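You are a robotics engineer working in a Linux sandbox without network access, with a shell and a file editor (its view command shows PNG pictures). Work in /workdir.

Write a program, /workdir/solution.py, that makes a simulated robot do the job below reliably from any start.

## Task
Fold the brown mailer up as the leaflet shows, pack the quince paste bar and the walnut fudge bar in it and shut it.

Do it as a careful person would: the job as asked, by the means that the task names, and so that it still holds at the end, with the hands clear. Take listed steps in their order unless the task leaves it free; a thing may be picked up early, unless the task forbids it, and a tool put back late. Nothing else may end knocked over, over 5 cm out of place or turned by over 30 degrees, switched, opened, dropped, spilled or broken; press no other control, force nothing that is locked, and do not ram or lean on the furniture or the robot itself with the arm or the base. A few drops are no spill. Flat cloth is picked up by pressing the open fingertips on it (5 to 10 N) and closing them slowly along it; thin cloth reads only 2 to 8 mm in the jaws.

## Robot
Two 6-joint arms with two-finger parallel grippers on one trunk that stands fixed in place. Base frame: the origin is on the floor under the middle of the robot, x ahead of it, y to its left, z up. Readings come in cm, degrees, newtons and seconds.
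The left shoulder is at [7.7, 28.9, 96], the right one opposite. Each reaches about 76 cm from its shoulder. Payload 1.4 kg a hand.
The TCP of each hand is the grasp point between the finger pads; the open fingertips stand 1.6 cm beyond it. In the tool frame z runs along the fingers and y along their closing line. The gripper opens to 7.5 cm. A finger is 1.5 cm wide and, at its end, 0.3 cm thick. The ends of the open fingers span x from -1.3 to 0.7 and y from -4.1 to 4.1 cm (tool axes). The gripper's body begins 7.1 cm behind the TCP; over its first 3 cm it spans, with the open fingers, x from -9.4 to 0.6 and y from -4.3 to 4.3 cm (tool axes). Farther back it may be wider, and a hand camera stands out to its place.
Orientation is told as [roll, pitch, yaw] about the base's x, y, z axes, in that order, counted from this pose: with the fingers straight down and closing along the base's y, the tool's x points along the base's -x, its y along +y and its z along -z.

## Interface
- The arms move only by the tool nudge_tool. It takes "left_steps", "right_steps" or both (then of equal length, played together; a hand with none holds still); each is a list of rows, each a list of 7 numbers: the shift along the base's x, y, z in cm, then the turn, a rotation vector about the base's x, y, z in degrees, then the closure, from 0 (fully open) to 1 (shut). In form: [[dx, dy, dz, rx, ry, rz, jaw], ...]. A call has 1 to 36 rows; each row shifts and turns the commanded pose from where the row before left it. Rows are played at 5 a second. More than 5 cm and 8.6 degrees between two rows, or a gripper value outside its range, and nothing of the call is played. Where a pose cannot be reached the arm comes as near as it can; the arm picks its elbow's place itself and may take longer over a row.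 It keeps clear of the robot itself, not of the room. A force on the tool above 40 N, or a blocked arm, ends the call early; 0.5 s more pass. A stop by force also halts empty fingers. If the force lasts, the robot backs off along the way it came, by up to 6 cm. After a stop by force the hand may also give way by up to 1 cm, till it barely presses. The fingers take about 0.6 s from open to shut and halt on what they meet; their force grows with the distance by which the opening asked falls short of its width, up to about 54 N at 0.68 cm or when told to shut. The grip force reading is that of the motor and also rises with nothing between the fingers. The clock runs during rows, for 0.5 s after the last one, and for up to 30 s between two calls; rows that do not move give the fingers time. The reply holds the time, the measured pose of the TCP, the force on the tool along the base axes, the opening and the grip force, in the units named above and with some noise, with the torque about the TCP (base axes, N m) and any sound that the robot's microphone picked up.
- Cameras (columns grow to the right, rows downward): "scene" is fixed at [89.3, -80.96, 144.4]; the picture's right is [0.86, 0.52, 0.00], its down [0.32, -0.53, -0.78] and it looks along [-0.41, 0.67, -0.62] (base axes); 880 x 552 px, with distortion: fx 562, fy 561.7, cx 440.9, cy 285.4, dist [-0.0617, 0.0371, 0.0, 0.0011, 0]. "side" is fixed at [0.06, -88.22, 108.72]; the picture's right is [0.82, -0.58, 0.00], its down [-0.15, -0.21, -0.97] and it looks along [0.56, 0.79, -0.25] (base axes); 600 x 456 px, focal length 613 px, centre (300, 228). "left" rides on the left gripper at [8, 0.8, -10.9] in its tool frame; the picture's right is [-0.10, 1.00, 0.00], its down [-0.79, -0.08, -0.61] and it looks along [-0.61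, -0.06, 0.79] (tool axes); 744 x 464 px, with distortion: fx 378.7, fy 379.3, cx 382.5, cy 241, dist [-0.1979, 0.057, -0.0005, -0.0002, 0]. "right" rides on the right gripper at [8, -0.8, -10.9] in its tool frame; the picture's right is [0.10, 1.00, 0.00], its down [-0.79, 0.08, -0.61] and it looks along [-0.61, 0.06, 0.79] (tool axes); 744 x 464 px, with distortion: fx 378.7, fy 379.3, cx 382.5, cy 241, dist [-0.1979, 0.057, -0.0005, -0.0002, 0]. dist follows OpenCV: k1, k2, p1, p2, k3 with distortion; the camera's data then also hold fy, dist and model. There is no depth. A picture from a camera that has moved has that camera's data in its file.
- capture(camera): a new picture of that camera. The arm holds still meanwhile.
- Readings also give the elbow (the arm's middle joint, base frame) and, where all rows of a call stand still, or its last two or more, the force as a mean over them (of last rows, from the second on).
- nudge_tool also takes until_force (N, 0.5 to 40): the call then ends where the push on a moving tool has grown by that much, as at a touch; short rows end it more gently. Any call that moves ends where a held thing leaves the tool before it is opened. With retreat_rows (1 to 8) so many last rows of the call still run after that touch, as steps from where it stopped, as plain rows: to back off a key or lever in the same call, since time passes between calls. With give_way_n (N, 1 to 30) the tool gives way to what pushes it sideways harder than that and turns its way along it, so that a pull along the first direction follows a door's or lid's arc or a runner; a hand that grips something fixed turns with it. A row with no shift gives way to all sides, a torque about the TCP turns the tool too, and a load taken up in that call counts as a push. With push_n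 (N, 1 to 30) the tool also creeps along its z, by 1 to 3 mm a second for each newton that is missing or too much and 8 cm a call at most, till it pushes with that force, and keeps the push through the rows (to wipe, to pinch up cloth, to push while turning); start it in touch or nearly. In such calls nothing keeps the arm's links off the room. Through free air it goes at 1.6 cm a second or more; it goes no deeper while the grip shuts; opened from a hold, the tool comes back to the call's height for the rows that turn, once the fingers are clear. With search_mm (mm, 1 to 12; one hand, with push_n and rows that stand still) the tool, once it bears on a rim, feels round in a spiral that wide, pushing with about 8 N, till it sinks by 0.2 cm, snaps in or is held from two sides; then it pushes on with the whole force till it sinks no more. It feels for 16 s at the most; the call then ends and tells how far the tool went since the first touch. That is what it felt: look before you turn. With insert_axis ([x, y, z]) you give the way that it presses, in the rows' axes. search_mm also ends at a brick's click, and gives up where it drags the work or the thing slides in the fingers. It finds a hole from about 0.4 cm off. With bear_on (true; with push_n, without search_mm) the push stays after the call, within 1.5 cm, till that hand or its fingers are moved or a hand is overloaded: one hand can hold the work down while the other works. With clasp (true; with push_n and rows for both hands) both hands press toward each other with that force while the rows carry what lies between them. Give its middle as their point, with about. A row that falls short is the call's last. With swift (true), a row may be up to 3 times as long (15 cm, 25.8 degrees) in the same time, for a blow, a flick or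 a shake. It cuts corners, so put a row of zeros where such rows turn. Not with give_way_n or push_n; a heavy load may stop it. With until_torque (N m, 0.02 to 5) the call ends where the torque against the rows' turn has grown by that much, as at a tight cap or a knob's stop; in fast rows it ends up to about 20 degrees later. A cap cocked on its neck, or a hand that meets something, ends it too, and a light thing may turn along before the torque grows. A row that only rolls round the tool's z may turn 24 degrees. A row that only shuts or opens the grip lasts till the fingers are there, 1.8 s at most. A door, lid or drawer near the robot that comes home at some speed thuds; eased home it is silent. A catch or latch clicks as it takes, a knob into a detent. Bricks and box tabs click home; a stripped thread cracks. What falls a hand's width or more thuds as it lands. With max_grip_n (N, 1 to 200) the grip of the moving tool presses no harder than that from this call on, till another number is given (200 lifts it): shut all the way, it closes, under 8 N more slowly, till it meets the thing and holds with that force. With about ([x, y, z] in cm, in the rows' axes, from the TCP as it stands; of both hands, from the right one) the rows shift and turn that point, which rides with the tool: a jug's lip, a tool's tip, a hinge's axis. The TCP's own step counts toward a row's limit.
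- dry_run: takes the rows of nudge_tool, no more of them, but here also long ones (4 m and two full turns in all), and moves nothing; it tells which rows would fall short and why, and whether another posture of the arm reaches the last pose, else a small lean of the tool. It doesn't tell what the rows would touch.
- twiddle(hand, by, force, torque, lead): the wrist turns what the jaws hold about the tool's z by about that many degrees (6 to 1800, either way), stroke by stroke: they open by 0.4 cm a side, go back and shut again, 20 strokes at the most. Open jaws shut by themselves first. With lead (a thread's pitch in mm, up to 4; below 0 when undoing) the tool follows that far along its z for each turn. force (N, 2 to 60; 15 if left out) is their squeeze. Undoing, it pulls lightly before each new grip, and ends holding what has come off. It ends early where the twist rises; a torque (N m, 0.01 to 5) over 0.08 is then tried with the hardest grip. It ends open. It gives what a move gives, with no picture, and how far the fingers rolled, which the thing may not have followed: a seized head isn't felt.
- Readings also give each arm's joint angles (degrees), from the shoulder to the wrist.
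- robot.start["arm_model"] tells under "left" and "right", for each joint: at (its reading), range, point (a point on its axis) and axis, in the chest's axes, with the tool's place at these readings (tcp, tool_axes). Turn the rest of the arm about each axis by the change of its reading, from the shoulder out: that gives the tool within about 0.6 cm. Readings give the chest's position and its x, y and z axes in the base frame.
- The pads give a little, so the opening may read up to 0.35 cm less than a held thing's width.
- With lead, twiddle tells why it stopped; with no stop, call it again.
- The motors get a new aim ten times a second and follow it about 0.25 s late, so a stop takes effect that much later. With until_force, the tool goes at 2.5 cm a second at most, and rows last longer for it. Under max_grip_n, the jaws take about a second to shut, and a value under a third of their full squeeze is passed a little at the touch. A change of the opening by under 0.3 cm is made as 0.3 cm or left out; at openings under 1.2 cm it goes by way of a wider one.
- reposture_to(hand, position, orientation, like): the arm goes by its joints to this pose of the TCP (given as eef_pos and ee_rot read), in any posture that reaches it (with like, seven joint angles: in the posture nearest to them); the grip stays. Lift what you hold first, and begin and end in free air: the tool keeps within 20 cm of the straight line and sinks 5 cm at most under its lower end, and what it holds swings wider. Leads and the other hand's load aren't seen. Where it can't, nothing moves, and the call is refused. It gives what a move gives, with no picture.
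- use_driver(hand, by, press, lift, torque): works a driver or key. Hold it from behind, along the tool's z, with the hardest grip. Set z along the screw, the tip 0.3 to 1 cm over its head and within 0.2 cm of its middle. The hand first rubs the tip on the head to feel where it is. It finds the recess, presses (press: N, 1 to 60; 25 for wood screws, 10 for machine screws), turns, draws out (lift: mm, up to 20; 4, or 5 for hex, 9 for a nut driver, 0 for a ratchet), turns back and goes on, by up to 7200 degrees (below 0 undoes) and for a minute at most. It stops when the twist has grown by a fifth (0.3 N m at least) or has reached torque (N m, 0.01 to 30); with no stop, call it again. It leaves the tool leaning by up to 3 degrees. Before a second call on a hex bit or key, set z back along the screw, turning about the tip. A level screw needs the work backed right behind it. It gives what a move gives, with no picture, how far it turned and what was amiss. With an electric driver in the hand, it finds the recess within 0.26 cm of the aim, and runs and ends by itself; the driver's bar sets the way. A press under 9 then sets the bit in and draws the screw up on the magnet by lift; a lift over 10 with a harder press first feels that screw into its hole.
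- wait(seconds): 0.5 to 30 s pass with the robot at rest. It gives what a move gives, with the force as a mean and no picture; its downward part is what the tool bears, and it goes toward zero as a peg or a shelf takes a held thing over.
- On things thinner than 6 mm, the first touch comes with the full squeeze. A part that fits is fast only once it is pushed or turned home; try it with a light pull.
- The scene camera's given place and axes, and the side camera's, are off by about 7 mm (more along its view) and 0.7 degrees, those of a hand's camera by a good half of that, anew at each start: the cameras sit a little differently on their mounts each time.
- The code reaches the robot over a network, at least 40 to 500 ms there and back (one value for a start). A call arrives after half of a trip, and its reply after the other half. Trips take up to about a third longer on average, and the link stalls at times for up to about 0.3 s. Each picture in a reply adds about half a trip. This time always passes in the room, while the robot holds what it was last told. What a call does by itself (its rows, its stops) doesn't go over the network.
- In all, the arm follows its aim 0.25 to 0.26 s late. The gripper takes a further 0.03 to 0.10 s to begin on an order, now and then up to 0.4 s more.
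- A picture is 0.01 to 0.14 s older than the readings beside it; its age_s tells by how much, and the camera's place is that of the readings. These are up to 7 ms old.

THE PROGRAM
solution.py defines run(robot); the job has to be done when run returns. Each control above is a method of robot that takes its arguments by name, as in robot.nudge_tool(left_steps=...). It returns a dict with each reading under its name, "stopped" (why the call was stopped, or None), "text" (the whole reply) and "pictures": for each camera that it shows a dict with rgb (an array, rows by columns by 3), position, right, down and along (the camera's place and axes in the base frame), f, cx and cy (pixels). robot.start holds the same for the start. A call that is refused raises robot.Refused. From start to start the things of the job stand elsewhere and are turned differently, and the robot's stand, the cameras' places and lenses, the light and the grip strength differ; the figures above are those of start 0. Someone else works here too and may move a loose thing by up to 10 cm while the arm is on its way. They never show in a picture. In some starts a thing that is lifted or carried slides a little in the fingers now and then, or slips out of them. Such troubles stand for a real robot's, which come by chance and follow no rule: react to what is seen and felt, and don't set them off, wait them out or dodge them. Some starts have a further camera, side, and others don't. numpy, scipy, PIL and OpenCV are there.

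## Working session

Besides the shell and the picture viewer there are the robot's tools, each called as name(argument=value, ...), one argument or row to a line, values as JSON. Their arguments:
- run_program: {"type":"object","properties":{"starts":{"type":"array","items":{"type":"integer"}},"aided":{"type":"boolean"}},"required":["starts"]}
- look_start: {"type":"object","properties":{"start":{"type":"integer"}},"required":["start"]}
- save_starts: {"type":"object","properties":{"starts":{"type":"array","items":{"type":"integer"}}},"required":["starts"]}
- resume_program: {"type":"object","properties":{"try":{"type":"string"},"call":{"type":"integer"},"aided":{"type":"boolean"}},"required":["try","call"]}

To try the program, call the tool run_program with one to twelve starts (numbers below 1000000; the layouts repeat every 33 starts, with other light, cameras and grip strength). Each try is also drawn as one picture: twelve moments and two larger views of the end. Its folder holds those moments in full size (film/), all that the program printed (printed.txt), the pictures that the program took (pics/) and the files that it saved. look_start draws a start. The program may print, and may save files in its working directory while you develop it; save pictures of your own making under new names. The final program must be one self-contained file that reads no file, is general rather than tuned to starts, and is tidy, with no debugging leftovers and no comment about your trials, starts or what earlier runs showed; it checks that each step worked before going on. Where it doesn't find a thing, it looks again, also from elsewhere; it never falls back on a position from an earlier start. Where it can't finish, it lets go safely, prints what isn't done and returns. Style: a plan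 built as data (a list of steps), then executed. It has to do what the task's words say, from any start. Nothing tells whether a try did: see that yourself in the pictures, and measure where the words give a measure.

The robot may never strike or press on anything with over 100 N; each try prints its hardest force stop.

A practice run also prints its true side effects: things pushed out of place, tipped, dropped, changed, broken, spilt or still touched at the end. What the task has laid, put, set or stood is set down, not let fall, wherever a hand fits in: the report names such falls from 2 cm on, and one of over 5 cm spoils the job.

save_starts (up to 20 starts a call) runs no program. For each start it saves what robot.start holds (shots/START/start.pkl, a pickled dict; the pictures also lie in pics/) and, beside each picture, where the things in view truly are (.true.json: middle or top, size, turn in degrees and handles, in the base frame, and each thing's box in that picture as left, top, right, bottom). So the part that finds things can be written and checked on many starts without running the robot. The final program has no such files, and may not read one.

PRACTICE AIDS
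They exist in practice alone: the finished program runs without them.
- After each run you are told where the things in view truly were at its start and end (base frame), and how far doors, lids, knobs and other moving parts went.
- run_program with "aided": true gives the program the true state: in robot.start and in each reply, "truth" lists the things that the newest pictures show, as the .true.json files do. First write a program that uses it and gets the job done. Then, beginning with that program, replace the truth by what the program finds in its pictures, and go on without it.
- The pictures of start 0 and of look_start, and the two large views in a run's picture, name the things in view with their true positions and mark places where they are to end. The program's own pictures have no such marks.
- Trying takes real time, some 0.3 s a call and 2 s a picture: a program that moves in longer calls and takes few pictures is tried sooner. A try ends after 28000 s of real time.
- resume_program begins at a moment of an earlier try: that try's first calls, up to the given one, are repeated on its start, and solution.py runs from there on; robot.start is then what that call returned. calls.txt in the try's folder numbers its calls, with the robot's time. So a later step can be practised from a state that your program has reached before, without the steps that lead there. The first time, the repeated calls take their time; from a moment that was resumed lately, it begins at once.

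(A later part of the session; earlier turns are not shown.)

```bash
cd /workdir && sed -n 301,530p src/60_skills.py; cat src/70_lid.py
```

```text
def turn_by_front_wall(body):
    """Pinch the standing front wall and turn the mailer to face the robot, as far as the wrist allows."""
    place, wall, gap = body.belief.place.copy(), body.panel("front wall"), gap_to(body, FACING)
    hand = hand_toward(body.at(0, -20, 0))
    grip, floor = carry(wall, spot("front wall", 2.6, 0)), body.panel("floor")
    upright = wall[:3, :3] @ PANELS["front wall"].out

    def stroke(side, share):
        across = side * wall[:3, 0]
        start = pose(grip, np.stack([across, np.cross(-upright, across), -upright], 1))
        places = [panel_poses(place + gap * part, [])["floor"] @ np.linalg.inv(floor) @ start
                  for part in np.linspace(0, share, 7)]
        return [Aim(there[:3, 3], there[:3, :3], 1) for there in places]

    side, share = next((side, share) for share in np.linspace(1, 0, 11) for side in (1, -1)
                       if body.reaches({hand: stroke(side, share)}, margin=8))
    route = stroke(side, share)
    start = replace(route[0], jaw=0.6)
    body.travel({hand: start.moved(9 * upright)})
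    body.move({hand: start})
    body.move({hand: route[0]}, rest=4, max_grip_n=15)
    body.move({hand: route[1:]}, pace=1)
    end = replace(route[-1], jaw=0.6)
    body.move({hand: [end, end]}, rest=2)
    body.move({hand: end.moved(9 * UP)})
    body.belief.state[Belief.PLACE] += gap * share
    body.belief.loosen(1, 4)
    for name in ("front wall", "back wall"):
        body.belief.guess(name, body.belief.angle(name) - 2, 3)


def in_box(hand, out=15, back=28, roll=0):
    """A tool that leans to its own side and toward the robot, its camera turned from the robot toward that side."""
    up = unit(vec(-np.tan(np.radians(back)), -SIDE[hand] * np.tan(np.radians(out)), 1))
    return leaning(np.degrees(np.arccos(up[2])), level(up), bearing(180 + SIDE[hand] * roll))


def fold_ear(body, hand, wall, angle=146):
    """Sweep an ear inward past square. The fingertip pushes low, so that the ear's wall is swayed little."""
    name, end = f"{hand} {wall} ear", 1 if wall == "back" else -1

    def aim(now, reach, height):
        back = np.interp(now, (30, 90), (10, 20) if wall == "back" else (20, 5))
        point = vec(SIDE[hand] * (9 + reach), end * (5.65 + height), -0.25)
        push = pressing(body, name, {name: now}, point, in_box(hand, 30, back, -72))
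        return push.moved(0, push.force - UP * np.linalg.norm(push.force) * 0.6 * (now > 80))

    first = aim(body.belief.angle(name) - 25, 4.4, 2.2).moved(0)
    outside = first.moved(body.way(SIDE[hand] * 6, 0, 0))
    body.move({hand: [outside.moved(8 * UP), outside, first]}, pace=2)
    path = [(10, 4.4, 2.2), (40, 4.3, 2.4), (70, 4, 2.8), (95, 3.7, 2.6), (115, 3.7, 2.1), (132, 3.7, 1.7)]
    body.trace({hand: [aim(*step) for step in path + [(angle, 3.7, 1.3)] * 3]}, rest=1)
    body.move({hand: [aim(115, 3.7, 1.5).moved(0, -UP), aim(90, 3.7, 1.5).moved(0), aim(65, 3.7, 1.5).moved(0)]}, pace=1)
    body.move({hand: body.arms[hand].aim.moved(body.way(SIDE[hand] * 6, 0, 4))})
    body.belief.guess(name, 85, 10)


def fold_ears(body, hand):
    body.travel({hand: Aim(body.at(SIDE[hand] * 20, 0, 13), in_box(hand, 30, 5, -72), 1)})
    hold_floor(body, OTHER[hand])
    for wall in ("front", "back"):
        if body.belief.angle(f"{hand} {wall} ear") < EAR_FOLDED:
            fold_ear(body, hand, wall)
            body.belief.guess(f"{wall} wall", min(body.belief.angle(f"{wall} wall"), 81), 4)
    leave_floor(body, OTHER[hand])


def flap(hand, rise, curl):
    """The crease angles of a side flap whose outer wall has risen and whose inner wall has curled so far."""
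    return {f"{hand} outer wall": rise, f"{hand} wall top": curl / 2, f"{hand} inner wall": curl / 2}


def astride(body, hand, lean, back=25):
    """A tool whose jaws close across a side wall, leaning outward and toward the robot."""
    front = body.way(0, -1, 0)
    return turn(np.cross(UP, body.way(SIDE[hand], 0, 0)) * lean) @ leaning(back, front, front)


def roll_aims(body, hand, path):
    """Aims for the inner fingertip on a side flap. Where no opening is given, the outer one backs the outer wall."""
    name, out, aims = f"{hand} inner wall", body.way(SIDE[hand], 0, 0), []
    for rise, curl, reach, lean, opening in path:
        tool = astride(body, hand, lean, np.interp(lean, (30, 55), (25, 12)))
        push = pressing(body, name, flap(hand, rise, curl), spot(name, reach, 0, 0.2) - (0, 1, 0), tool)
        if opening is None:
            opening = (9.55 - abs(body.local(push.point)[0])) / cos(lean)
            push.force = push.force * UP - 2 * out
        aims.append(replace(push, jaw=1 - opening / FULL_OPENING, at=pad(tool, -out, opening)))
    return aims


def straighten_walls(body, hand):
    """Nudge the front and the back wall upright: leaning, they hold their ears too high for a side flap to roll over."""
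    out, back = body.way(SIDE[hand], 0, 0), body.way(0, 1, 0)
    touch = Aim(body.at(SIDE[hand] * 7.5, -6.2, 3.2), in_box(hand, 30, 20, -72), 1)
    body.travel({hand: touch.moved(-3.5 * back + 8 * UP)})
    body.move({hand: [touch.moved(-3.5 * back), touch.moved(0, 2 * back)]}, pace=1.5, rest=6)
    body.move({hand: [touch.moved(-1.5 * back), touch.moved(-3 * back + 11 * UP)]}, pace=1.5)
    touch = Aim(body.at(SIDE[hand] * 7.8, 6.5, 2.8), astride(body, hand, 50, 0), 1)
    way_in = [touch.moved(11 * out + 3 * back + 5 * UP), touch.moved(8 * out + 4.5 * back), touch.moved(4.5 * back)]
    body.travel({hand: touch.moved(10 * out - 8 * back + 12 * UP)})
    body.move({hand: way_in}, pace=2.5)
    body.move({hand: touch.moved(0, -2 * back)}, pace=1, rest=6)
    body.move({hand: [touch.moved(1.5 * back), touch.moved(8 * out + 2 * back), touch.moved(12 * out + 8 * UP)]})
    for name in ("front wall", "back wall"):
        body.belief.guess(name, 86, 4)


def hold_floor(body, hand):
    tool = in_box(hand, 10, 24)
    body.travel({hand: Aim(body.at(SIDE[hand] * 4, -5, 13), tool, 1)})
    hold_down(body, hand, body.at(SIDE[hand] * 2, -0.3, BOARD), tool)


def leave_floor(body, hand):
    ease_off(body, {hand: -12 * in_box(hand, 10, 24)[:, 2]})
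    body.move({hand: body.arms[hand].aim.moved(body.way(SIDE[hand] * 14, 0, 0))}, pace=3)


def roll_flap(body, hand):
    """Roll a side flap up, over the ears and down into the box.

    The fingertip pushes close to the narrow top, so that both of its creases bend: the closer, the limper the second is.
    """
    out = body.way(SIDE[hand], 0, 0)
    outer, top, inner = map(body.belief.angle, flap(hand, 0, 0))
    if top + inner < 21:
        rising = [(10, 28, 4.4, 55, 0), (30, 40, 4.4, 55, 0), (50, 48, 3.8, 45, 3), (70, 54, 3, 35, 6)]
        over = [(86, 62, 2.1, 30, 6.6), (90, 85, 1.9, 24, 5), (90, 105, 1.9, 16, None)]
    else:
        rising = [(8, 36, 3.6, 55, 0), (26, 42, 2.2, 55, 0), (48, 46, 1.3, 45, 3), (70, 48, 1.1, 35, 6)]
        over = [(88, 58, 1.3, 30, 6.6), (90, 85, 1.5, 24, 5), (90, 105, 1.9, 16, None)]
    if outer < 25:
        low = Aim(body.at(SIDE[hand] * 21.5, -1, 0.4), astride(body, hand, 55, 12), 1)
        body.travel({hand: low.moved(4 * out + 6 * UP)})
        body.move({hand: [low.moved(3 * out + 2 * UP), low.moved(2 * out), low.moved(-0.8 * out)]}, pace=1.5)
    else:
        rising = [(outer - 10, top + inner - 10, 2, 35, 6.6), (max(outer, 70), max(top + inner, 54), 1.8, 33, 6.6)]
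        body.travel({hand: roll_aims(body, hand, rising)[0].moved(4 * UP + 2 * out)})
    path = rising + [step for step in over if step[1] > top + inner]
    for name, angle, spread in zip(flap(hand, 0, 0), (70, 60, 80), (20, 3, 40)):
        body.belief.guess(name, angle, spread)
    body.trace({hand: roll_aims(body, hand, path + [(90, 120, 2.2, 8, None)])}, most=(2, 2, 1.5))
    leave_floor(body, OTHER[hand])
    body.trace({hand: roll_aims(body, hand, [(90, *step, 0, None) for step in ((135, 3), (149, 4), (156, 5.2))])})


def across_wall(body, hand, height, opening, push=0):
    """The aim at which the outer finger lies against a side wall and the other is inside the box."""
    middle = min(9, 9.6 - opening / 2)
    return Aim(body.at(SIDE[hand] * middle, -1, height), astride(body, hand, 0), 1 - opening / FULL_OPENING, -push * UP)


def close_wall(body, hand):
    """Squeeze a rolled flap low down, till its tabs have slid over the floor to their slots."""
    arm, out = body.arms[hand], body.way(SIDE[hand], 0, 0)
    body.move({hand: across_wall(body, hand, 1.3, arm.opening + 0.2)})
    body.move({hand: across_wall(body, hand, 1.3, 0.6)}, pace=0.4, rest=4, max_grip_n=200)
    if arm.opening > 1:
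        body.set_jaws(hand, 0.1)
    if not 0.7 < arm.opening < 1.25:
        raise Trouble(f"the {hand} side wall does not close")
    body.belief.state[Belief.PLACE] += out * (out @ (arm.tip() - arm.aim.point))
    for name, angle in zip(flap(hand, 0, 0), (89.6, 75, 104)):
        body.belief.guess(name, angle, 3)


def stroke_wall(body, hand):
    """Stroke a doubled wall down till its tabs click. The grip is sought at which the pads just slide."""
    arm, opening = body.arms[hand], 0.8
    for _ in range(5):
        body.set_jaws(hand, 1.7)
        if body.heard("click"):
            break
        body.move({hand: across_wall(body, hand, 2.9, 1.7)}, rest=1)
        body.set_jaws(hand, opening)
        for push in (14, 18, 22, 25):
            body.move({hand: across_wall(body, hand, 2.9, opening, push)}, rest=3)
            slid = arm.tip()[2] < TABLE + 1.7
            if slid or body.heard("click"):
                break
        body.move({hand: replace(arm.aim, point=arm.tip()).moved(0)})
        opening += -0.04 if slid else 0.03
    body.move({hand: replace(across_wall(body, hand, 2.5, 0), jaw=0.3 if body.heard("click") else 0)}, rest=2)
    body.move({hand: withdrawn(arm.aim, 10)})


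def press_wall(body, hand):
    """Lay the fingers' sloping edges on a double wall and press its tabs home."""
    out = body.way(SIDE[hand], 0, 0)
    top = Aim(body.at(SIDE[hand] * 8.8, -0.6, 6.4), leaning(38, out, -out), 0.45, at=FIN)
    body.travel({hand: top.moved(3 * UP + out)})
    body.move({hand: [top.moved(0.5 * UP), top.moved(0, -18 * UP)]}, pace=1, rest=8)
    body.move({hand: [top, top.moved(5 * UP + 4 * out)]})


def fold_side(body, hand):
    """Fold a side flap over its ears into a double wall."""
    belief, creases = body.belief, list(flap(hand, 0, 0))

    def doubled():
        outer, top, inner = map(belief.angle, creases)
        return outer > 82 and top + inner > 160

    if doubled():
        body.travel({hand: across_wall(body, hand, 11, 4.4).moved(body.way(SIDE[hand] * 0.8, -4, 0))})
        body.move({hand: across_wall(body, hand, 1.3, 4.4).moved(body.way(SIDE[hand] * 0.8, 0, 0))})
    else:
        hold_floor(body, OTHER[hand])
        if f"{OTHER[hand]} lock" not in body.done:
            straighten_walls(body, hand)
        if belief.angle(creases[0]) < 25:
            open_gap(body, creases[1:], 5, partial(pry_flap, body, hand))
        roll_flap(body, hand)
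    close_wall(body, hand)
    stroke_wall(body, hand)
    if not body.heard("click"):
        stand_back(body)
    if doubled():
        press_wall(body, hand)
    belief.loosen(1, 4)
    if body.heard("click"):
        body.sounds.clear()
        body.done.add(f"{hand} lock")
        for name in (*creases, f"{hand} front ear", f"{hand} back ear"):
            belief.fix(name, 89.5)
        for name in ("front wall", "back wall"):
            belief.guess(name, 87, 2.5)


# ---------------------------------------------------------------- shutting the lid

def slanting(out, up, lean):
    """A tool that lies in a panel's plane and leans outward from `up`, its camera on the outer side."""
    along, across = -sin(lean) * out - cos(lean) * up, cos(lean) * out - sin(lean) * up
    return np.stack([across, np.cross(along, across), along], 1)


def tuck_grip(body, hand, tuck, lid, press=0.0, jaw=1):
    """The aim at which a hand pinches the tuck flap and presses down through the lid, so that the box stays put."""
    place = body.panel("tuck flap", {"tuck flap": max(tuck, 8 - lid), "lid": lid})
    tool = slanting(place[:3, 0] * SIDE[hand], place[:3, 1], 38)
    return Aim(carry(place, spot("tuck flap", 1.6, 0)), tool, jaw, -press * UP)


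def pinch_tuck(body, hand):
    angles = body.belief.angle("tuck flap"), body.belief.angle("lid")
    first = tuck_grip(body, hand, *angles, jaw=0.4)
    body.travel({hand: withdrawn(first, 6).moved(body.way(SIDE[hand] * 10, 0, 0))})
    body.move({hand: [withdrawn(first, 6), first]}, pace=1.5)
    body.move({hand: tuck_grip(body, hand, *angles)}, rest=4, max_grip_n=20)


def release_tuck(body, hand, tuck, lid):
    body.move({hand: [tuck_grip(body, hand, tuck, lid), tuck_grip(body, hand, tuck, lid, jaw=0.6)]}, pace=0.5, rest=2)
    clear = withdrawn(body.arms[hand].aim, 7)
    body.move({hand: [clear, clear.moved(body.way(SIDE[hand] * 15, -4, 0))]})
    body.belief.guess("tuck flap", tuck, 8)
    body.belief.guess("lid", lid, 8)


def fold_wing(body, hand):
    """Sweep a wing forward and squeeze it against the lid, so far that it springs back to square."""
    name, holder, place = f"{hand} wing", OTHER[hand], body.panel("lid", {"lid": 0})
    tool = slanting(place[:3, 0] * SIDE[hand], place[:3, 1], 60) @ turn(180 * UP)

    def fork(now, share, opening=None):
        point, opening = vec(SIDE[hand] * 12.3, 18.4, -0.2), opening or 2.3 + 4.1 * sin(np.clip(now, -20, 90))
        push = pressing(body, name, {name: now, "lid": 0}, point, tool)
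        return replace(push, jaw=1 - opening / FULL_OPENING, at=pad(tool, place[:3, 2], opening), force=push.force * share)

    pinch_tuck(body, holder)
    body.move({holder: tuck_grip(body, holder, 0, 0, 8)}, pace=0.5)
    start = min(body.belief.angle(name) - 25, 60)
    first = fork(start, 0)
    body.travel({hand: withdrawn(first, 4.5)})
    body.move({hand: first})
    sweep = [fork(now, 0.6) for now in np.linspace(start + 35, 128, 6)]
    body.trace({hand: sweep + [fork(138, 0.5, 3.8), fork(150, 0.3, 2.3)]}, rest=1)
    body.wait(5)
    body.move({hand: [fork(130, 0.2, 4.5), fork(100, 0), fork(70, 0)]}, pace=0.8)
    body.move({hand: body.arms[hand].aim.moved(body.way(SIDE[hand] * 12, 0, 3))})
    release_tuck(body, holder, 0, 0)
    body.belief.guess(name, 90, 8)


def crease_tuck(body, hand="right"):
    """Bend the tuck flap forward past square."""
    pinch_tuck(body, hand)
    steps = np.linspace((body.belief.angle("tuck flap"), -3), (95, -15), 8)
    body.move({hand: [tuck_grip(body, hand, *step, 7) for step in steps]}, pace=0.5)
    body.wait(2.5)
    body.move({hand: tuck_grip(body, hand, 75, -8, 4)}, pace=0.5)
    release_tuck(body, hand, 52, 0)


def crease_lid(body, hand="right"):
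    """Take the lid forward by its tuck flap, till its wings are in the box."""
    pinch_tuck(body, hand)
    body.trace({hand: [tuck_grip(body, hand, *step, 3) for step in ((48, 12), (45, 22), (42, 29), (38, 35))]}, rest=2)
    body.wait(3)
    body.move({hand: tuck_grip(body, hand, 43, 26)}, pace=0.5)
    release_tuck(body, hand, 48, 16)


def back_box(body, hand):
    """Set a finger against the middle of the back wall, nudging the box a little to be sure of the touch."""
    out, back = body.way(SIDE[hand], 0, 0), body.way(0, 1, 0)
    tool = turn(UP * 11 * SIDE[hand]) @ turn(body.way(-8, 0, 0)) @ leaning(45, out, -out)
    touch = Aim(body.at(-SIDE[hand] * 1.5, 6.3, 4.6), tool, 1)
    body.travel({hand: touch.moved(14 * out + 2 * back + 2 * UP)})
    body.move({hand: [touch.moved(3 * out + 2.2 * back + UP), touch.moved(2 * back)]})
    body.move({hand: touch}, pace=0.4, rest=2)


def tuck_in(body, opening=3.7):
    """With one finger on the tuck flap and one on the lid, steer the flap inside the front wall and shut the lid."""
    hand = hand_toward(body.way(0, -1, 0))
    back_box(body, OTHER[hand])
    body.look(shift=1, yaw=4)
    out, backer = body.way(SIDE[hand], 0, 0), body.arms[OTHER[hand]]
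    backing = replace(backer.aim, point=backer.tip())

    def tool_for(lid):
        return turn(body.way(max(lid - 34, 12), 0, 0)) @ leaning(18, out, out)

    def fork(now, lid):
        push = pressing(body, "tuck flap", {"tuck flap": now, "lid": lid}, spot("tuck flap", 3.3, 0, 0.35), tool_for(lid))
        return replace(push, jaw=1 - opening / FULL_OPENING, at=pad(push.axes, body.way(0, -1, 0), opening),
                       force=push.force * np.interp(now, (55, 105), (0, 1)))

    def cap(lid, push, opening=6.5):
        place, tool = body.panel("lid", {"lid": lid}), tool_for(min(lid, 70))
        return Aim(carry(place, spot("lid", 8.2, 0, 0.35)), tool, 1 - opening / FULL_OPENING, push * place[:3, 2],
                   pad(tool, UP, opening))

    first = fork(body.belief.angle("tuck flap") - 15, body.belief.angle("lid"))
    body.travel({hand: withdrawn(first, 4)})
    body.move({hand: first}, pace=1.5)
    path = [(54, 26), (59, 37), (67, 45), (80, 47), (95, 49), (107, 51), (112, 52), (112, 58), (111, 64), (109, 70), (109, 70)]
    forks = [fork(*step) for step in path]
    body.trace({hand: forks, backer.name: [backing.moved(0, -0.7 * level(aim.force)) for aim in forks]}, rest=1)
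    body.move({hand: [cap(71, 2, opening), cap(72, 2)], backer.name: [backing, backing.moved(body.way(0, 1, 0))]}, pace=0.5)
    body.move({hand: [cap(80, 3), cap(90, 4), cap(92, 10)]}, pace=0.5, rest=25)
    ease_off(body, {hand: 8 * UP, backer.name: -8 * backing.axes[:, 2]})
    body.belief.guess("lid", 88, 10)
    body.belief.guess("tuck flap", 88, 10)
    body.belief.loosen(1, 4)
```

```bash
cd /workdir && cp -r src dev/src_078 && cat dev/lg.sh dev/rolls.py | head -50; python3 dev/rolls.py 78 6 10 | cut -c1-200 | head -90
```

```text
#!/bin/bash
# lg.sh RUN_START FROM TO [exclude regex]
r=${1%_*}; k=${1#*_}; f=$(printf "/workdir/runs/%03d_start%s/log.txt" $r $k)
sed -n "/^== $2/,/^== $3/p" $f | grep -a -v -E "${4:-stand_back|let_go}" | sed 's/-0\.0\b/0/g; s/ 0\.0\b/ 0/g; s/(0\.0\b/(0/g; s/,74\.[12] /,/; s/ t0)/)/; s/ True / /; s/  */ /g' | cut -c1-${C:-170}
#!/usr/bin/env python3
"""rolls.py RUN: every first roll of a side flap, as tip(u,z) and (outer,top,inner)"""
import sys,glob,re
for f in sorted(glob.glob('/workdir/runs/%03d_start*/log.txt'%int(sys.argv[1]))):
    st={}; out=None; tag=''; prev=''
    for l in open(f,errors='ignore'):
        if l.startswith('=='): tag=l.split()[1]; continue
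        for k,v in re.findall(r'(\w+)=(-?\d+)(?![/\d])',l): st[k]=int(v)
        w=l.split()
        if len(w)>2 and w[1]=='roll_flap' and tag.endswith('.1'):
            h=w[2][0].upper(); a=tuple(st.get(h+n,0) for n in('out','top','in'))
            if out is None: out=[f.split('/')[-2][4:].replace('start','')+h,'set%d+%d'%a[1:]]; n=0
            n+=1; p=re.match(r'.\((\S+) (\S+) (\S+?)\)',' '.join(w[2:]))
            if int(sys.argv[2])<=n<=int(sys.argv[3]): out.append('(%.1f,%.1f)%d,%d,%d'%(abs(float(p[1])),float(p[3]),*a))
        elif out and 'EXTRA' not in l and w[1] not in('ease_off','leave_floor'): print(*out); out=None
0R set1+7 (10.1,8.8)82,8,14 (8.6,7.9)90,20,20 (7.5,6.8)90,74,18 (6.4,6.2)90,84,21 (6.4,6.0)90,88,21
0L set4+12 (9.9,8.9)82,10,18 (8.1,8.1)90,28,27 (7.4,6.8)90,77,24 (6.5,6.1)90,84,25 (6.5,5.8)90,92,25
1R set1+7 (9.9,8.8)84,7,14 (8.9,7.8)90,17,16 (7.1,6.9)90,77,16 (6.4,6.1)90,89,21 (6.4,6.0)90,91,21
1L set2+9 (9.9,8.8)82,8,15 (8.2,8.0)90,24,22 (7.3,6.7)90,80,19 (6.5,6.2)90,86,19 (6.4,5.9)90,92,19
11R set3+10 (9.8,8.8)82,10,17 (8.3,8.1)90,19,24 (7.5,6.7)90,76,21 (6.4,6.3)90,82,21 (6.4,5.9)90,90,21
11L set3+10 (10.1,8.8)82,9,16 (8.3,7.9)90,30,24 (7.5,6.7)90,84,20 (6.6,6.0)90,92,22 (6.6,5.8)90,97,22
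12R set1+7 (9.9,8.8)82,8,14 (8.7,7.8)91,18,18 (7.9,6.9)91,71,17 (6.3,6.1)91,85,22 (6.2,6.0)91,89,22
12L set0+11 (9.8,8.7)84,5,17 (8.4,7.8)90,23,24 (7.6,6.8)90,74,22 (6.4,6.2)90,82,24 (6.4,5.9)90,90,24
13R set-1+10 (10.0,8.8)83,5,17 (8.5,7.9)90,21,24 (7.2,6.7)90,79,22 (6.4,6.2)90,84,24 (6.3,5.9)90,90,24
13L set2+10 (9.9,8.8)82,9,16 (8.3,7.9)90,26,23 (7.5,6.7)90,78,21 (6.4,6.1)90,86,21 (6.3,5.9)90,91,21
14R set2+10 (9.9,8.7)82,8,16 (8.2,7.9)90,28,24 (7.5,6.7)90,79,20 (6.4,6.1)90,86,23 (6.4,5.9)90,91,23
14L set-1+11 (10.0,8.8)83,5,18 (8.4,7.8)90,28,25 (7.7,6.9)90,72,22 (6.5,6.2)90,83,26 (6.4,5.8)90,90,26
2R set-2+6 (9.8,8.9)84,5,12 (9.2,7.5)90,9,12 (9.1,7.3)92,9,9 (8.9,7.3)92,15,9 (8.2,6.8)92,87,3
2L set2+10 (9.8,8.8)82,9,16 (8.3,7.9)90,28,24 (7.3,6.8)90,74,21 (6.4,6.2)90,85,24 (6.3,6.0)90,90,24
24R set3+8 (9.7,8.9)82,10,15 (8.4,8.0)90,17,18 (7.5,6.8)90,78,18 (6.3,6.2)90,87,18 (6.2,6.0)90,91,20
24L set4+14 (9.9,9.0)80,10,20 (8.0,8.1)90,22,29 (7.3,6.9)90,64,28 (6.4,6.2)90,79,28 (6.4,5.9)90,86,28
28R set1+8 (10.0,8.9)81,8,15 (8.2,7.9)90,24,22 (7.6,7.0)90,65,22 (6.2,6.4)90,72,30 (6.3,6.0)90,79,34
28L set-1+11 (9.7,8.9)82,6,18 (8.2,7.9)90,22,26 (7.5,6.8)90,76,23 (6.2,6.1)90,84,24 (6.2,5.8)90,88,24
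4R set-2+9 (9.8,8.8)83,6,16 (9.0,7.5)91,10,15 (8.2,7.0)91,56,15 (8.0,6.7)91,80,15 (8.0,6.7)91,80,13
4L set0+12 (9.9,8.7)82,5,18 (8.4,7.9)90,20,26 (7.5,6.7)90,75,24 (6.4,6.1)90,82,26 (6.3,5.9)90,88,26
7R set0+14 (9.9,8.7)83,5,19 (8.4,7.9)90,23,27 (7.3,6.6)90,76,25 (6.5,6.3)90,80,25 (6.4,5.9)90,88,25
7L set2+10 (10.0,8.8)82,8,17 (8.2,7.9)90,29,25 (7.4,6.8)90,74,22 (6.5,6.2)90,82,24 (6.5,5.8)90,91,24
9R set1+7 (9.8,8.7)84,7,14 (9.1,7.6)91,15,14 (8.3,7.0)91,68,14 (8.2,6.8)91,87,14 (8.1,6.8)91,87,14
```

```bash
cd /workdir && cat dev/h.py
```

```text
import pickle, base64, zlib, time, traceback
np.set_printoptions(precision=1, suppress=True, linewidth=200)
SHORT={'brown mailer ':'','left ':'L','right ':'R','front ':'f','back ':'b','inner wall':'in','outer wall':'out','wall top':'top','lid wing':'wing','tuck flap':'tuck'}
def short(k):
    for a,b in SHORT.items(): k=k.replace(a,b)
    return k
BARS={b.name:b for b in (QUINCE,FUDGE)}
LOGF=open('log.txt','w')
def log(*a): print(*a,file=LOGF,flush=True)
_print=print
def print(*a,**k):
    _print(*a,**k)
    if 'file' not in k: _print(*a,file=LOGF,flush=True)
def arm_data(a): return {q:(dict(vars(w)) if q=='aim' else w) for q,w in vars(a).items()}
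class Spy:
    """wraps the robot: keeps truth and call count; the program itself never sees the truth"""
    def __init__(s,robot):
        s.robot=robot; s.start=robot.start; s.Refused=robot.Refused; s.T={}; s.n=0; s.r=robot.start; s.take(robot.start)
        s.snaps={}; s.pics=[]; s.last={}; s.tag=''; s.npic=0; s.fits=[]
    def take(s,r):
        s.seen=[]
        for t in r.get('truth') or []:
            o=s.T.get(t['name']); s.T[t['name']]=t; s.seen.append(t['name'])
            if o and t['name'] in BARS and np.linalg.norm(np.subtract(o['centre'],t['centre']))>.4: log('   ',t['name'],np.round(t['centre'],1),'y%.0f t%.0f'%(t['yaw'],t.get('tilt',0)))
        if 'time' in r and 'left_eef_pos' in r: s.r=r
    def __getattr__(s,name):
        def f(**kw):
            r=getattr(s.robot,name)(**kw); s.n+=1; s.take(r)
            extra={k:v for k,v in r.items() if not k.startswith(('left_','right_','chest','left joints','right joints')) and k not in('stopped','text','time','truth','pictures','stops so far','taken')}
            if extra or r.get('stopped'): log('  EXTRA',s.n,name,extra,r.get('stopped'))
            return r
        return f
    def angle(s,c): return s.T.get('brown mailer '+c.replace('wing','lid wing'),{'now':np.nan})['now']
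    def place(s):
        m=s.T.get('brown mailer',{'centre':[0,0,0],'yaw':0}); return np.r_[m['centre'][:2],m['yaw']]
    def M(s):
        m=s.T.get('brown mailer')
        return 'M(%.1f,%.1f,%.1f y%.0f t%.0f)'%(*m['centre'],m['yaw'],m['tilt']) if m else ''
    def changed(s):
        o=[]
        for c in CREASES:
            v=s.angle(c)
            if abs(v-s.last.get(c,0))>=1.5: o.append('%s=%.0f'%(short(c),v)); s.last[c]=v
        m=s.T.get('brown mailer')
        if m:
            p=np.r_[m['centre'],m['yaw']/5,m['tilt']/5]
            if abs(p-s.last.get('M',0)).max()>.25: o.append(s.M()); s.last['M']=p
        return ' '.join(o)
    def errors(s,B,lim=3):
        e=B.place-s.place(); e[2]=wrap(e[2])
        return 'err(%.1f %.1f %.1f) '%tuple(e)+' '.join('%s=%.0f/%.0f'%(short(c),B.angle(c),s.angle(c)) for c in CREASES if abs(B.angle(c)-s.angle(c))>lim)
    def mark(s,b,tag):
        d={k:v for k,v in vars(b).items() if k not in('robot','arms','belief','pictures','bars','done') and not callable(v)}
        d['arms']={h:arm_data(a) for h,a in b.arms.items()}
        d['belief']={k:v for k,v in vars(b.belief).items() if k!='arms'}
        d['bars']={k.name:v for k,v in b.bars.items()}; d['done']={getattr(k,'name',k) for k in b.done}
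        s.tag=tag; s.snaps[tag]=(s.n,tag,pickle.dumps(d)); pickle.dump(s.snaps,open('snaps.pkl','wb'))
def restore(b,blob):
    d=pickle.loads(blob)
    for h,a in d.pop('arms').items():
        a['aim']=Aim(**a['aim']); vars(b.arms[h]).update(a)
    bd=d.pop('belief'); vars(b.belief).update(bd)
    if 'loose' not in bd and b.belief.jitter>1: b.belief.loose=[c for c in CREASES if 'top' not in c]
    b.bars={BARS[k]:v for k,v in d.pop('bars').items()}; b.done={BARS.get(k,k) for k in d.pop('done')}; vars(b).update(d)
S=None
def wrapped(cls,name):
    def deco(f):
        old=getattr(cls,name); setattr(cls,name,lambda *a,**k:f(old,*a,**k))
    return deco
WANT=[]
@wrapped(Body,'trace')
def _(old,b,routes,*a,**k):
    WANT[:]=[dict(zip(routes,x)) for x in zip(*routes.values())]
    try: return old(b,routes,*a,**k)
    finally: WANT.clear()
@wrapped(Body,'move')
def _(old,b,routes,*a,**k):
    try: return old(b,routes,*a,**k)
    finally:
        o=[]; W=WANT.pop(0) if WANT else None
        for h in routes:
            A=b.arms[h]; p=b.local(A.tip(A.aim.at)); e=p-b.local((W[h] if W else A.aim).point); F=turn(-UP*b.belief.place[2])@A.force
            o.append('%s(%.1f %.1f %.1f)'%(h[0],*p)+('e(%.1f %.1f %.1f)'%tuple(e) if np.linalg.norm(e)>.5 else '')+('F(%.0f %.0f %.0f)'%tuple(F) if np.linalg.norm(F)>5 else '')+('w%.2f g%.0f'%(A.opening,S.r[h+'_grasp_force']) if A.jaw>.85 and A.opening>.15 and S.r[h+'_grasp_force']>2 else ''))
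        who=[f.name for f in traceback.extract_stack() if f.name not in('_','<lambda>','move','trace','travel','against_holder')][-1]
        log(' ',S.n,who,' '.join(o),S.changed())
@wrapped(Body,'picture')
def _(old,b,camera):
    reply=b.robot.capture(camera=camera); shot=reply['pictures'][camera]; b.sounds.append(reply.get('heard',''))
    P=Picture(camera,shot,b.belief); P.number=len(S.pics)
    S.pics.append(dict(call=S.n,tag=S.tag,camera=camera,shot={k:v for k,v in shot.items() if k!='rgb'},arms={h:arm_data(a) for h,a in b.arms.items()},
                       state=b.belief.state.copy(),truth=dict(S.T),seen=list(S.seen)))
    return P
TALLY=[0,0]
@wrapped(Belief,'fit')
def _(old,B,pictures):
    r=old(B,pictures); TALLY[:]=r[2:]; return r
@wrapped(Belief,'learn')
def _(old,B,pictures,*a,**k):
    rec=dict(tag=S.tag,pics=[p.number for p in pictures],belief={k:(v.copy() if hasattr(v,'copy') else v) for k,v in vars(B).items() if k!='arms'},a=a,k=k)
    ok=old(B,pictures,*a,**k); rec['after']=B.state.copy(); S.fits.append(rec)
    seen,met=TALLY
    log(' look#%d'%(len(S.fits)-1),S.n,''.join(p.camera[0] for p in pictures),ok,'%d/%d'%(met,seen),S.errors(B),'|',S.changed())
    return ok
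@wrapped(Bar,'find')
def _(old,bar,pictures,*a,**k):
    place=old(bar,pictures,*a,**k); t=S.T.get(bar.name)
    e=None if place is None or not t else np.r_[place[:2]-t['centre'][:2],wrap(2*(place[2]-t['yaw']))/2]
    log(' bar',bar.name[:6],[p.number for p in pictures],place,'err',e)
    return place
def dump(): pickle.dump((S.pics,S.fits),open('looks.pkl','wb'))
def shadow(number,step):
    count=[0]
    def action(b):
        count[0]+=1; S.mark(b,'%d.%d'%(number,count[0])); dump()
        log('== %s %s call %d t%.0f'%(S.tag,step.goal,S.n,S.r['time']),S.M(),S.errors(b.belief))
        if STOP and number>=STOP[0]: raise KeyboardInterrupt
        return step.action(b)
    return replace(step,action=action)
STOP=[]
real_run=run
def boot(robot):
    global S
    S=Spy(robot); b=Body(S); first=0
    if 'SNAP' in globals():
        S.n,tag,blob=pickle.loads(zlib.decompress(base64.b64decode(SNAP))); restore(b,blob); first=int(tag.split('.')[0])
        b.pictures=[b.picture(c) for c in ('scene',)+HANDS]
    return b,first
def run(robot):
    global Body
    b,first=boot(robot); PLAN[:]=[shadow(i,st) for i,st in enumerate(PLAN)][first:]
    kind=Body; Body=lambda r:b; t0=time.process_time()
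    try: EXP(b) if 'EXP' in globals() else real_run(S)
    except KeyboardInterrupt: pass
    except Exception: print(traceback.format_exc()[-900:])
    finally: Body=kind; dump()
    print('END',S.tag,'call',S.n,'t%.0f'%S.r['time'],'cpu%.0f'%(time.process_time()-t0),'pics',len(S.pics),S.M(),S.errors(b.belief))
    print('tries',' '.join(k for k in S.snaps if not k.endswith('.1')))
def side_state(b,hand,t=''):
    o,tp,i=(S.angle(f'{hand} {n}') for n in ('outer wall','wall top','inner wall')); A=b.arms[hand]
    u=9.32+6.1*cos(o)+.68*cos(o+tp)+6.17*cos(o+tp+i); z=.15+6.1*sin(o)+.68*sin(o+tp)+6.17*sin(o+tp+i)
    print(t,'w%.2f g%.1f'%(A.opening,S.r[hand+'_grasp_force']),b.local(A.tip()),'Fz%.0f'%A.force[2],'%.1f %.1f %.1f tab %.2f %.2f'%(o,tp,i,u,z),
          'walls %.1f %.1f ears %.1f %.1f'%tuple(S.angle(n) for n in ('front wall','back wall',hand+' front ear',hand+' back ear')),S.M()[-14:],''.join(b.sounds))
```

```bash
cd /workdir && C=200 dev/lg.sh 78_9 10.1 10.3 | head -90
```

```text
== 10.1 fold and lock the right side wall call 255 t467 M(40.9,-0.4,y-90) err(0.3 0.4 0.4) fwall=77/80
 256 hold_floor l(-3.8 -4.7 13.1) 
 257 hold_down l(-1.9 -0.5 1.1) 
 258 hold_down l(-2.0 -0.7 0.7)e(0 -0.4 0.4)F(-1 -1 21) 
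 259 straighten_walls r(7.7 -10.0 10.7)e(0.2 -0.3 -0.5) 
 260 straighten_walls r(7.6 -6.3 3.2)F(1 -5 2) fwall=92
 261 straighten_walls r(7.6 -9.3 14.0) fwall=88
 262 straighten_walls r(18.0 -1.6 14.5) 
 263 straighten_walls r(7.8 10.6 2.1)e(0 -0.4 -0.7) 
 264 straighten_walls r(7.8 6.1 2.1)e(0 -0.4 -0.7) bwall=91 Rwing=2
 265 straighten_walls r(19.9 6.1 10.2)e(0.1 -0.4 -0.6) bwall=86
 266 meet_edge r(23.6 -0.2 6.7) 
 267 meet_edge r(23.3 -0.1 0.5) 
 268 meet_edge r(22.0 0 0.1)F(9 -2 4) l(-1.7 -0.7 0.8)e(0.3 -0.4 0.5)F(-4 -1 21) 
 269 pry_flap r(21.9 0 0.1)F(9 -2 0) l(-1.7 -0.7 0.8)e(0.3 -0.4 0.5)F(-5 -1 22) 
 270 pry_flap r(22.0 0 0.7)F(9 -1 -1) l(-1.7 -0.7 0.8)e(0.3 -0.4 0.5)F(-4 -2 22) Rout=2
 271 pry_flap r(21.8 0 1.7)F(8 -1 0) l(-1.7 -0.7 0.7)e(0.3 -0.4 0.4)F(-5 -2 22) Rtop=6 Rin=6
 272 pry_flap r(21.6 0 2.4)F(9 -1 1) l(-1.7 -0.7 0.7)e(0.3 -0.4 0.4)F(-4 -2 21) Rout=-0 Rtop=11 Rin=11
 273 pry_flap r(21.3 0 3.1)F(9 -0 2) l(-1.7 -0.7 0.8)e(0.3 -0.4 0.5)F(-4 -1 22) Rtop=14 Rin=14
 274 pry_flap r(20.6 0 4.1)F(7 -1 4) l(-1.7 -0.7 0.8)e(0.3 -0.4 0.5)F(-4 -1 22) Rtop=15 Rin=24
 275 pry_flap r(19.2 0.5 4.2)e(-1.1 0.5 -0.3)F(7 0 2) l(-1.8 -0.5 0.8)e(0.2 -0.2 0.5)F(-3 -1 21) Rtop=1 Rin=7 Rwing=-1 M(41.2,-0.2,y-88)
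 276 pry_flap r(24.0 0.3 9.8) l(-2.1 -0.5 0.7)F(-1 -0 21) 
 look#20 279 slr 300/326 err(0.3 0.1 0.2) | 
 280 roll_flap r(25.8 -1.1 6.1) 
 281 roll_flap r(21.5 -0.8 0.4)e(0.8 0.2 0)F(5 1 0) 
 282 roll_flap r(19.7 -1.2 3.7) Rout=11 Rtop=9 Rin=17
 283 roll_flap r(16.7 -1.1 7.8) Rout=35 Rtop=11 Rin=19
 284 roll_flap r(13.0 -1.0 9.4) bwall=84 Rbear=84 Rout=60 Rin=18
 285 roll_flap r(9.8 -1.3 8.7)e(0 -0.3 -0.4) Rfear=89 Rbear=88 Rout=84 Rtop=7 Rin=14
 286 roll_flap r(9.1 -1.3 7.6)e(1.3 -0.3 -0.5)F(6 0 4) Rfear=97 Rbear=93 Rout=91 Rtop=15
 287 roll_flap r(8.3 -1.2 7.0)e(1.4 -0.2 -0.1)F(7 -4 8) Rfear=112 Rbear=97 Rtop=68
 288 roll_flap r(8.2 -1.2 6.8)e(1.3 -0.2 0.4)F(8 -5 11) Rfear=109 Rtop=87
 289 roll_flap r(8.1 -1.2 6.8)e(1.4 -0.2 1.1)F(9 -4 16) 
 EXTRA 290 nudge_tool {'left hand out of reach, approached as far as the arm can': 'row 6 (row 6: the arm would meet the other arm; short by 2.0 cm and 0 degrees)'} None
 290 ease_off l(-2.5 -0.7 0.6) Rfear=93 Rbear=93 Rtop=90 Rin=20 M(41.5,0.7,y-88)
fold and lock the right side wall: the move was cut short (row 6 (row 6: the arm would meet the other arm; short by 2.0 cm and 0 degrees))
 look#21 301 slr 606/788 err(0.3 0.2 0.7) Rfear=83/86 Rbear=82/90 Rout=28/51 Rtop=60/53 Rin=118/10 | 
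== 10.2 fold and lock the right side wall call 301 t562 M(41.1,1.4,y-91) err(0.3 0.2 0.7) Rfear=83/86 Rbear=82/90 Rout=28/51 Rtop=60/53 Rin=118/10
 302 hold_floor l(-4.0 -5.0 12.7) Rbear=82
 303 hold_down l(-2.0 -0.6 1.0) 
 304 hold_down l(-1.9 -0.7 0.7)e(0.1 -0.4 0.4)F(-1 -1 21) 
 305 straighten_walls r(7.8 -9.8 10.8)e(0.3 -0.1 -0.4) 
 306 straighten_walls r(8.5 -6.8 2.7)e(1.0 -0.6 -0.5)F(3 -5 4) Rout=44 Rtop=61
 307 straighten_walls r(7.8 -9.3 14.1) Rtop=53
 308 straighten_walls r(18.1 -1.6 14.7) 
 309 straighten_walls r(8.0 10.6 2.3)e(0.2 -0.4 -0.5) 
 310 straighten_walls r(8.0 6.3 2.1)e(0.2 -0.2 -0.7) bwall=90 Rbear=86 Rwing=3
 311 straighten_walls r(20.1 6.2 10.3)e(0.3 -0.3 -0.5) bwall=86 Rbear=82 Rwing=1
 312 roll_flap r(15.1 -1.2 6.4) 
 EXTRA 313 nudge_tool {'stopped in row 10 (right hand)': 'the force on the tool passed its limit at 40 N (the readings are from after the stop); the commanded pose is now the measured one'} stopped in
 313 roll_flap r(17.7 -2.1 2.3)e(4.7 -1.1 -0.4) 
fold and lock the right side wall: the move was cut short (stopped in row 10 (right hand): the force on the tool passed its limit at 40 N (the readings are from after the stop); the commanded pose is 
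 look#22 325 slr 668/812 err(0.3 0.3 0) Lfear=88/84 Rfear=82/86 Rout=25/44 Rtop=61/53 Rin=2/9 | 
== 10.3 fold and lock the right side wall call 325 t615 M(41.3,1.5,y-90) err(0.3 0.3 0) Lfear=88/84 Rfear=82/86 Rout=25/44 Rtop=61/53 Rin=2/9
```

```bash
cd /workdir && C=200 dev/lg.sh 78_2 10.1 11.1 | grep -v -E "straighten|hold_" | head -90
```

```text
== 10.1 fold and lock the right side wall call 265 t523 M(40.7,-0.4,y-90) err(0.6 0.3 0) 
 276 meet_edge r(23.5 0 6.8) 
 277 meet_edge r(23.3 0.1 0.6) 
 278 meet_edge r(22.0 0.2 0.2)F(10 -2 4) l(-2.0 -0.7 0.9)e(0 -0.4 0.6)F(-5 -3 24) 
 279 pry_flap r(22.0 0.2 0.2)F(10 0 2) l(-2.0 -0.7 0.9)e(0 -0.4 0.6)F(-5 -3 24) 
 280 pry_flap r(22.0 0.2 0.8)F(8 1 -1) l(-2.0 -0.7 0.9)e(0 -0.4 0.6)F(-5 -3 23) Rout=2
 281 pry_flap r(21.9 0.2 1.7)F(9 -0 0) l(-2.0 -0.7 0.9)e(0 -0.4 0.6)F(-6 -3 24) Rout=0 Rtop=7 Rin=7
 282 pry_flap r(21.7 0.2 2.3)F(8 -0 1) l(-2.0 -0.7 0.9)e(0 -0.4 0.6)F(-5 -3 24) Rtop=10 Rin=10
 283 pry_flap r(21.3 0.2 3.2)F(9 -0 2) l(-2.0 -0.7 0.9)e(0 -0.4 0.6)F(-6 -2 23) Rtop=14 Rin=14
 284 pry_flap r(20.7 0.1 4.2)F(8 -2 4) l(-2.0 -0.7 0.9)e(0 -0.4 0.6)F(-6 -4 22) Rin=25
 285 pry_flap r(18.9 0.6 3.9)e(-1.4 0.6 -0.5)F(8 -2 1) l(-2.0 -0.6 0.9)e(0 -0.3 0.6)F(-4 -2 23) Rtop=-2 Rin=6 Rwing=-3 M(40.9,-0.3,y-88)
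 286 pry_flap r(23.6 0.6 9.7) l(-2.2 -0.4 1.0)e(-0.2 -0.1 0.7)F(-3 -2 23) 
 look#22 289 slr 303/330 err(0.6 0.1 -0.4) Rtop=2/-2 Rin=3/6 | 
 290 roll_flap r(25.6 -1.0 6.2) 
 291 roll_flap r(21.5 -0.7 0.4)e(0.8 0.3 0) Rtop=0 Rin=8
 292 roll_flap r(19.7 -1.1 3.8) Rout=12 Rtop=8 Rin=16
 293 roll_flap r(16.5 -0.9 7.8) bwall=88 Rout=38
 294 roll_flap r(13.0 -1.0 9.4) bwall=86 Rbear=85 Rout=62
 295 roll_flap r(9.8 -1.3 8.9) Rfear=89 Rbear=89 Rout=84 Rtop=5 Rin=12
 296 roll_flap r(9.2 -1.0 7.5)e(1.5 0 -0.6)F(7 -2 5) Rbear=91 Rout=90 Rtop=9
 297 roll_flap r(9.1 -1.0 7.3)e(2.1 0 0.1)F(12 -4 15) fwall=85 Rfear=119 Rbear=116 Rout=92 Rin=9
 298 roll_flap r(8.9 -1.0 7.3)e(2.0 0 0.9)F(13 -5 17) Rfear=137 Rbear=136 Rtop=15
 299 roll_flap r(8.2 -0.7 6.8)e(1.4 0.3 1.1)F(10 -5 17) Rtop=87 Rin=3
 300 ease_off l(-4.6 -5.4 11.6) Rfear=119 Rbear=132 Rtop=85 Rin=7 M(41.6,2.7,y-88)
 301 leave_floor l(-18.5 -5.3 11.9) 
 302 roll_flap r(4.7 0.4 6.9)e(-1.7 1.4 2.4)F(5 -4 13) bwall=84 Rfear=113
 303 roll_flap r(3.7 2.3 7.1)e(-2.7 3.3 4.0)F(4 -6 22) Rfear=121 Rtop=89 Rin=2 M(43.3,4.1,y-88)
fold and lock the right side wall: the right hand has strayed from its way
 look#23 313 slr 424/526 err(0.5 -0.8 0.3) Rout=60/52 Rtop=57/51 Rin=-2/9 | 
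 314 turn_by_front_wall l(-0.2 -6.2 11.9) 
 315 turn_by_front_wall l(-0.3 -5.7 2.9) 
 316 turn_by_front_wall l(-0.5 -5.6 2.6)e(-0.5 0.1 -0.2)w0.22 g32 fwall=87
 317 turn_by_front_wall l(5.5 -8.6 3.1)w0.22 g31 fwall=85 M(40.8,0.8,74.4 y-90 t2)
 318 turn_by_front_wall l(5.6 -8.6 3.1) M(40.7,0.7,y-90)
 319 turn_by_front_wall l(5.4 -8.7 11.7) 
 look#24 323 slr 617/614 err(0.6 0.3 0.2) Lfear=90/86 Rtop=58/51 Rin=-1/9 | 
== 10.2 fold and lock the right side wall call 323 t650 M(40.7,0.7,y-90) err(0.6 0.3 0.2) Lfear=90/86 Rtop=58/51 Rin=-1/9
 334 roll_flap r(16.3 -1.1 10.7) 
 335 roll_flap r(13.3 -1.4 7.1)e(-1.1 -0.4 0.3) Rout=47
 336 roll_flap r(10.7 -1.3 7.6)e(0.3 -0.3 -0.5) bwall=88 Rbear=87 Rout=69 Rtop=55
 337 roll_flap r(8.3 -1.3 7.4)e(0.1 -0.3 -0.4) Rfear=89 Rbear=89 Rout=86 Rtop=68
 338 roll_flap r(8.2 -1.3 6.8)e(0.8 -0.3 -0.3)F(1 -3 4) Rtop=90 Rin=12
 339 roll_flap r(6.7 -1.1 6.2) Rout=90 Rtop=94 Rin=15
 340 roll_flap r(6.6 -1.1 5.8) Rtop=96 Rin=19
 341 ease_off l(-4.6 -5.4 11.7) 
 342 leave_floor l(-18.4 -5.2 12.0) 
 343 roll_flap r(5.9 -0.8 5.2)e(-0.6 0.2 0.7)F(4 -1 5) Rtop=99 Rin=26 M(41.0,1.0,y-89)
 344 roll_flap r(5.8 -0.3 3.3)e(-0.6 0.7 0.2) Rin=49
 345 roll_flap r(5.9 -0.6 1.8)e(-0.4 0.4 0) Rin=58
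 346 close_wall r(7.6 -0.7 1.6)e(-0.4 0.3 0.3) 
 347 close_wall r(8.2 -0.4 1.6)e(-0.8 0.6 0.3)w0.86 g36 Rtop=71 Rin=109 M(41.1,1.6,74.3 y-89 t1)
 349 stroke_wall r(8.8 -1.2 2.6) Rtop=70 M(41.0,1.3,y-89)
 EXTRA 351 nudge_tool {'heard': 'click, click'} None
 351 stroke_wall r(9.0 -1.2 2.6)F(-1 1 12)w0.93 g11 fwall=88 Rtop=81 Rin=100 M(40.9,1.6,y-90)
 352 stroke_wall r(8.9 -1.4 2.4)w0.93 g11 
 354 stroke_wall r(8.9 -0.8 2.3) 
 355 stroke_wall r(8.9 -5.4 11.4) 
 356 press_wall r(9.9 -0.5 9.1) 
 357 press_wall r(8.8 -0.6 6.5)F(2 -1 22) Rtop=94 Rin=86
 358 press_wall r(12.8 -0.7 11.2) 
 look#25 362 slr 637/646 err(0.6 0.4 0.3) Rtop=89/93 Rin=90/86 | 
== 11.1 fold and lock the left side wall call 362 t744 M(40.9,1.6,y-90) err(0.6 0.4 0.3) Rtop=89/93 Rin=90/86
```

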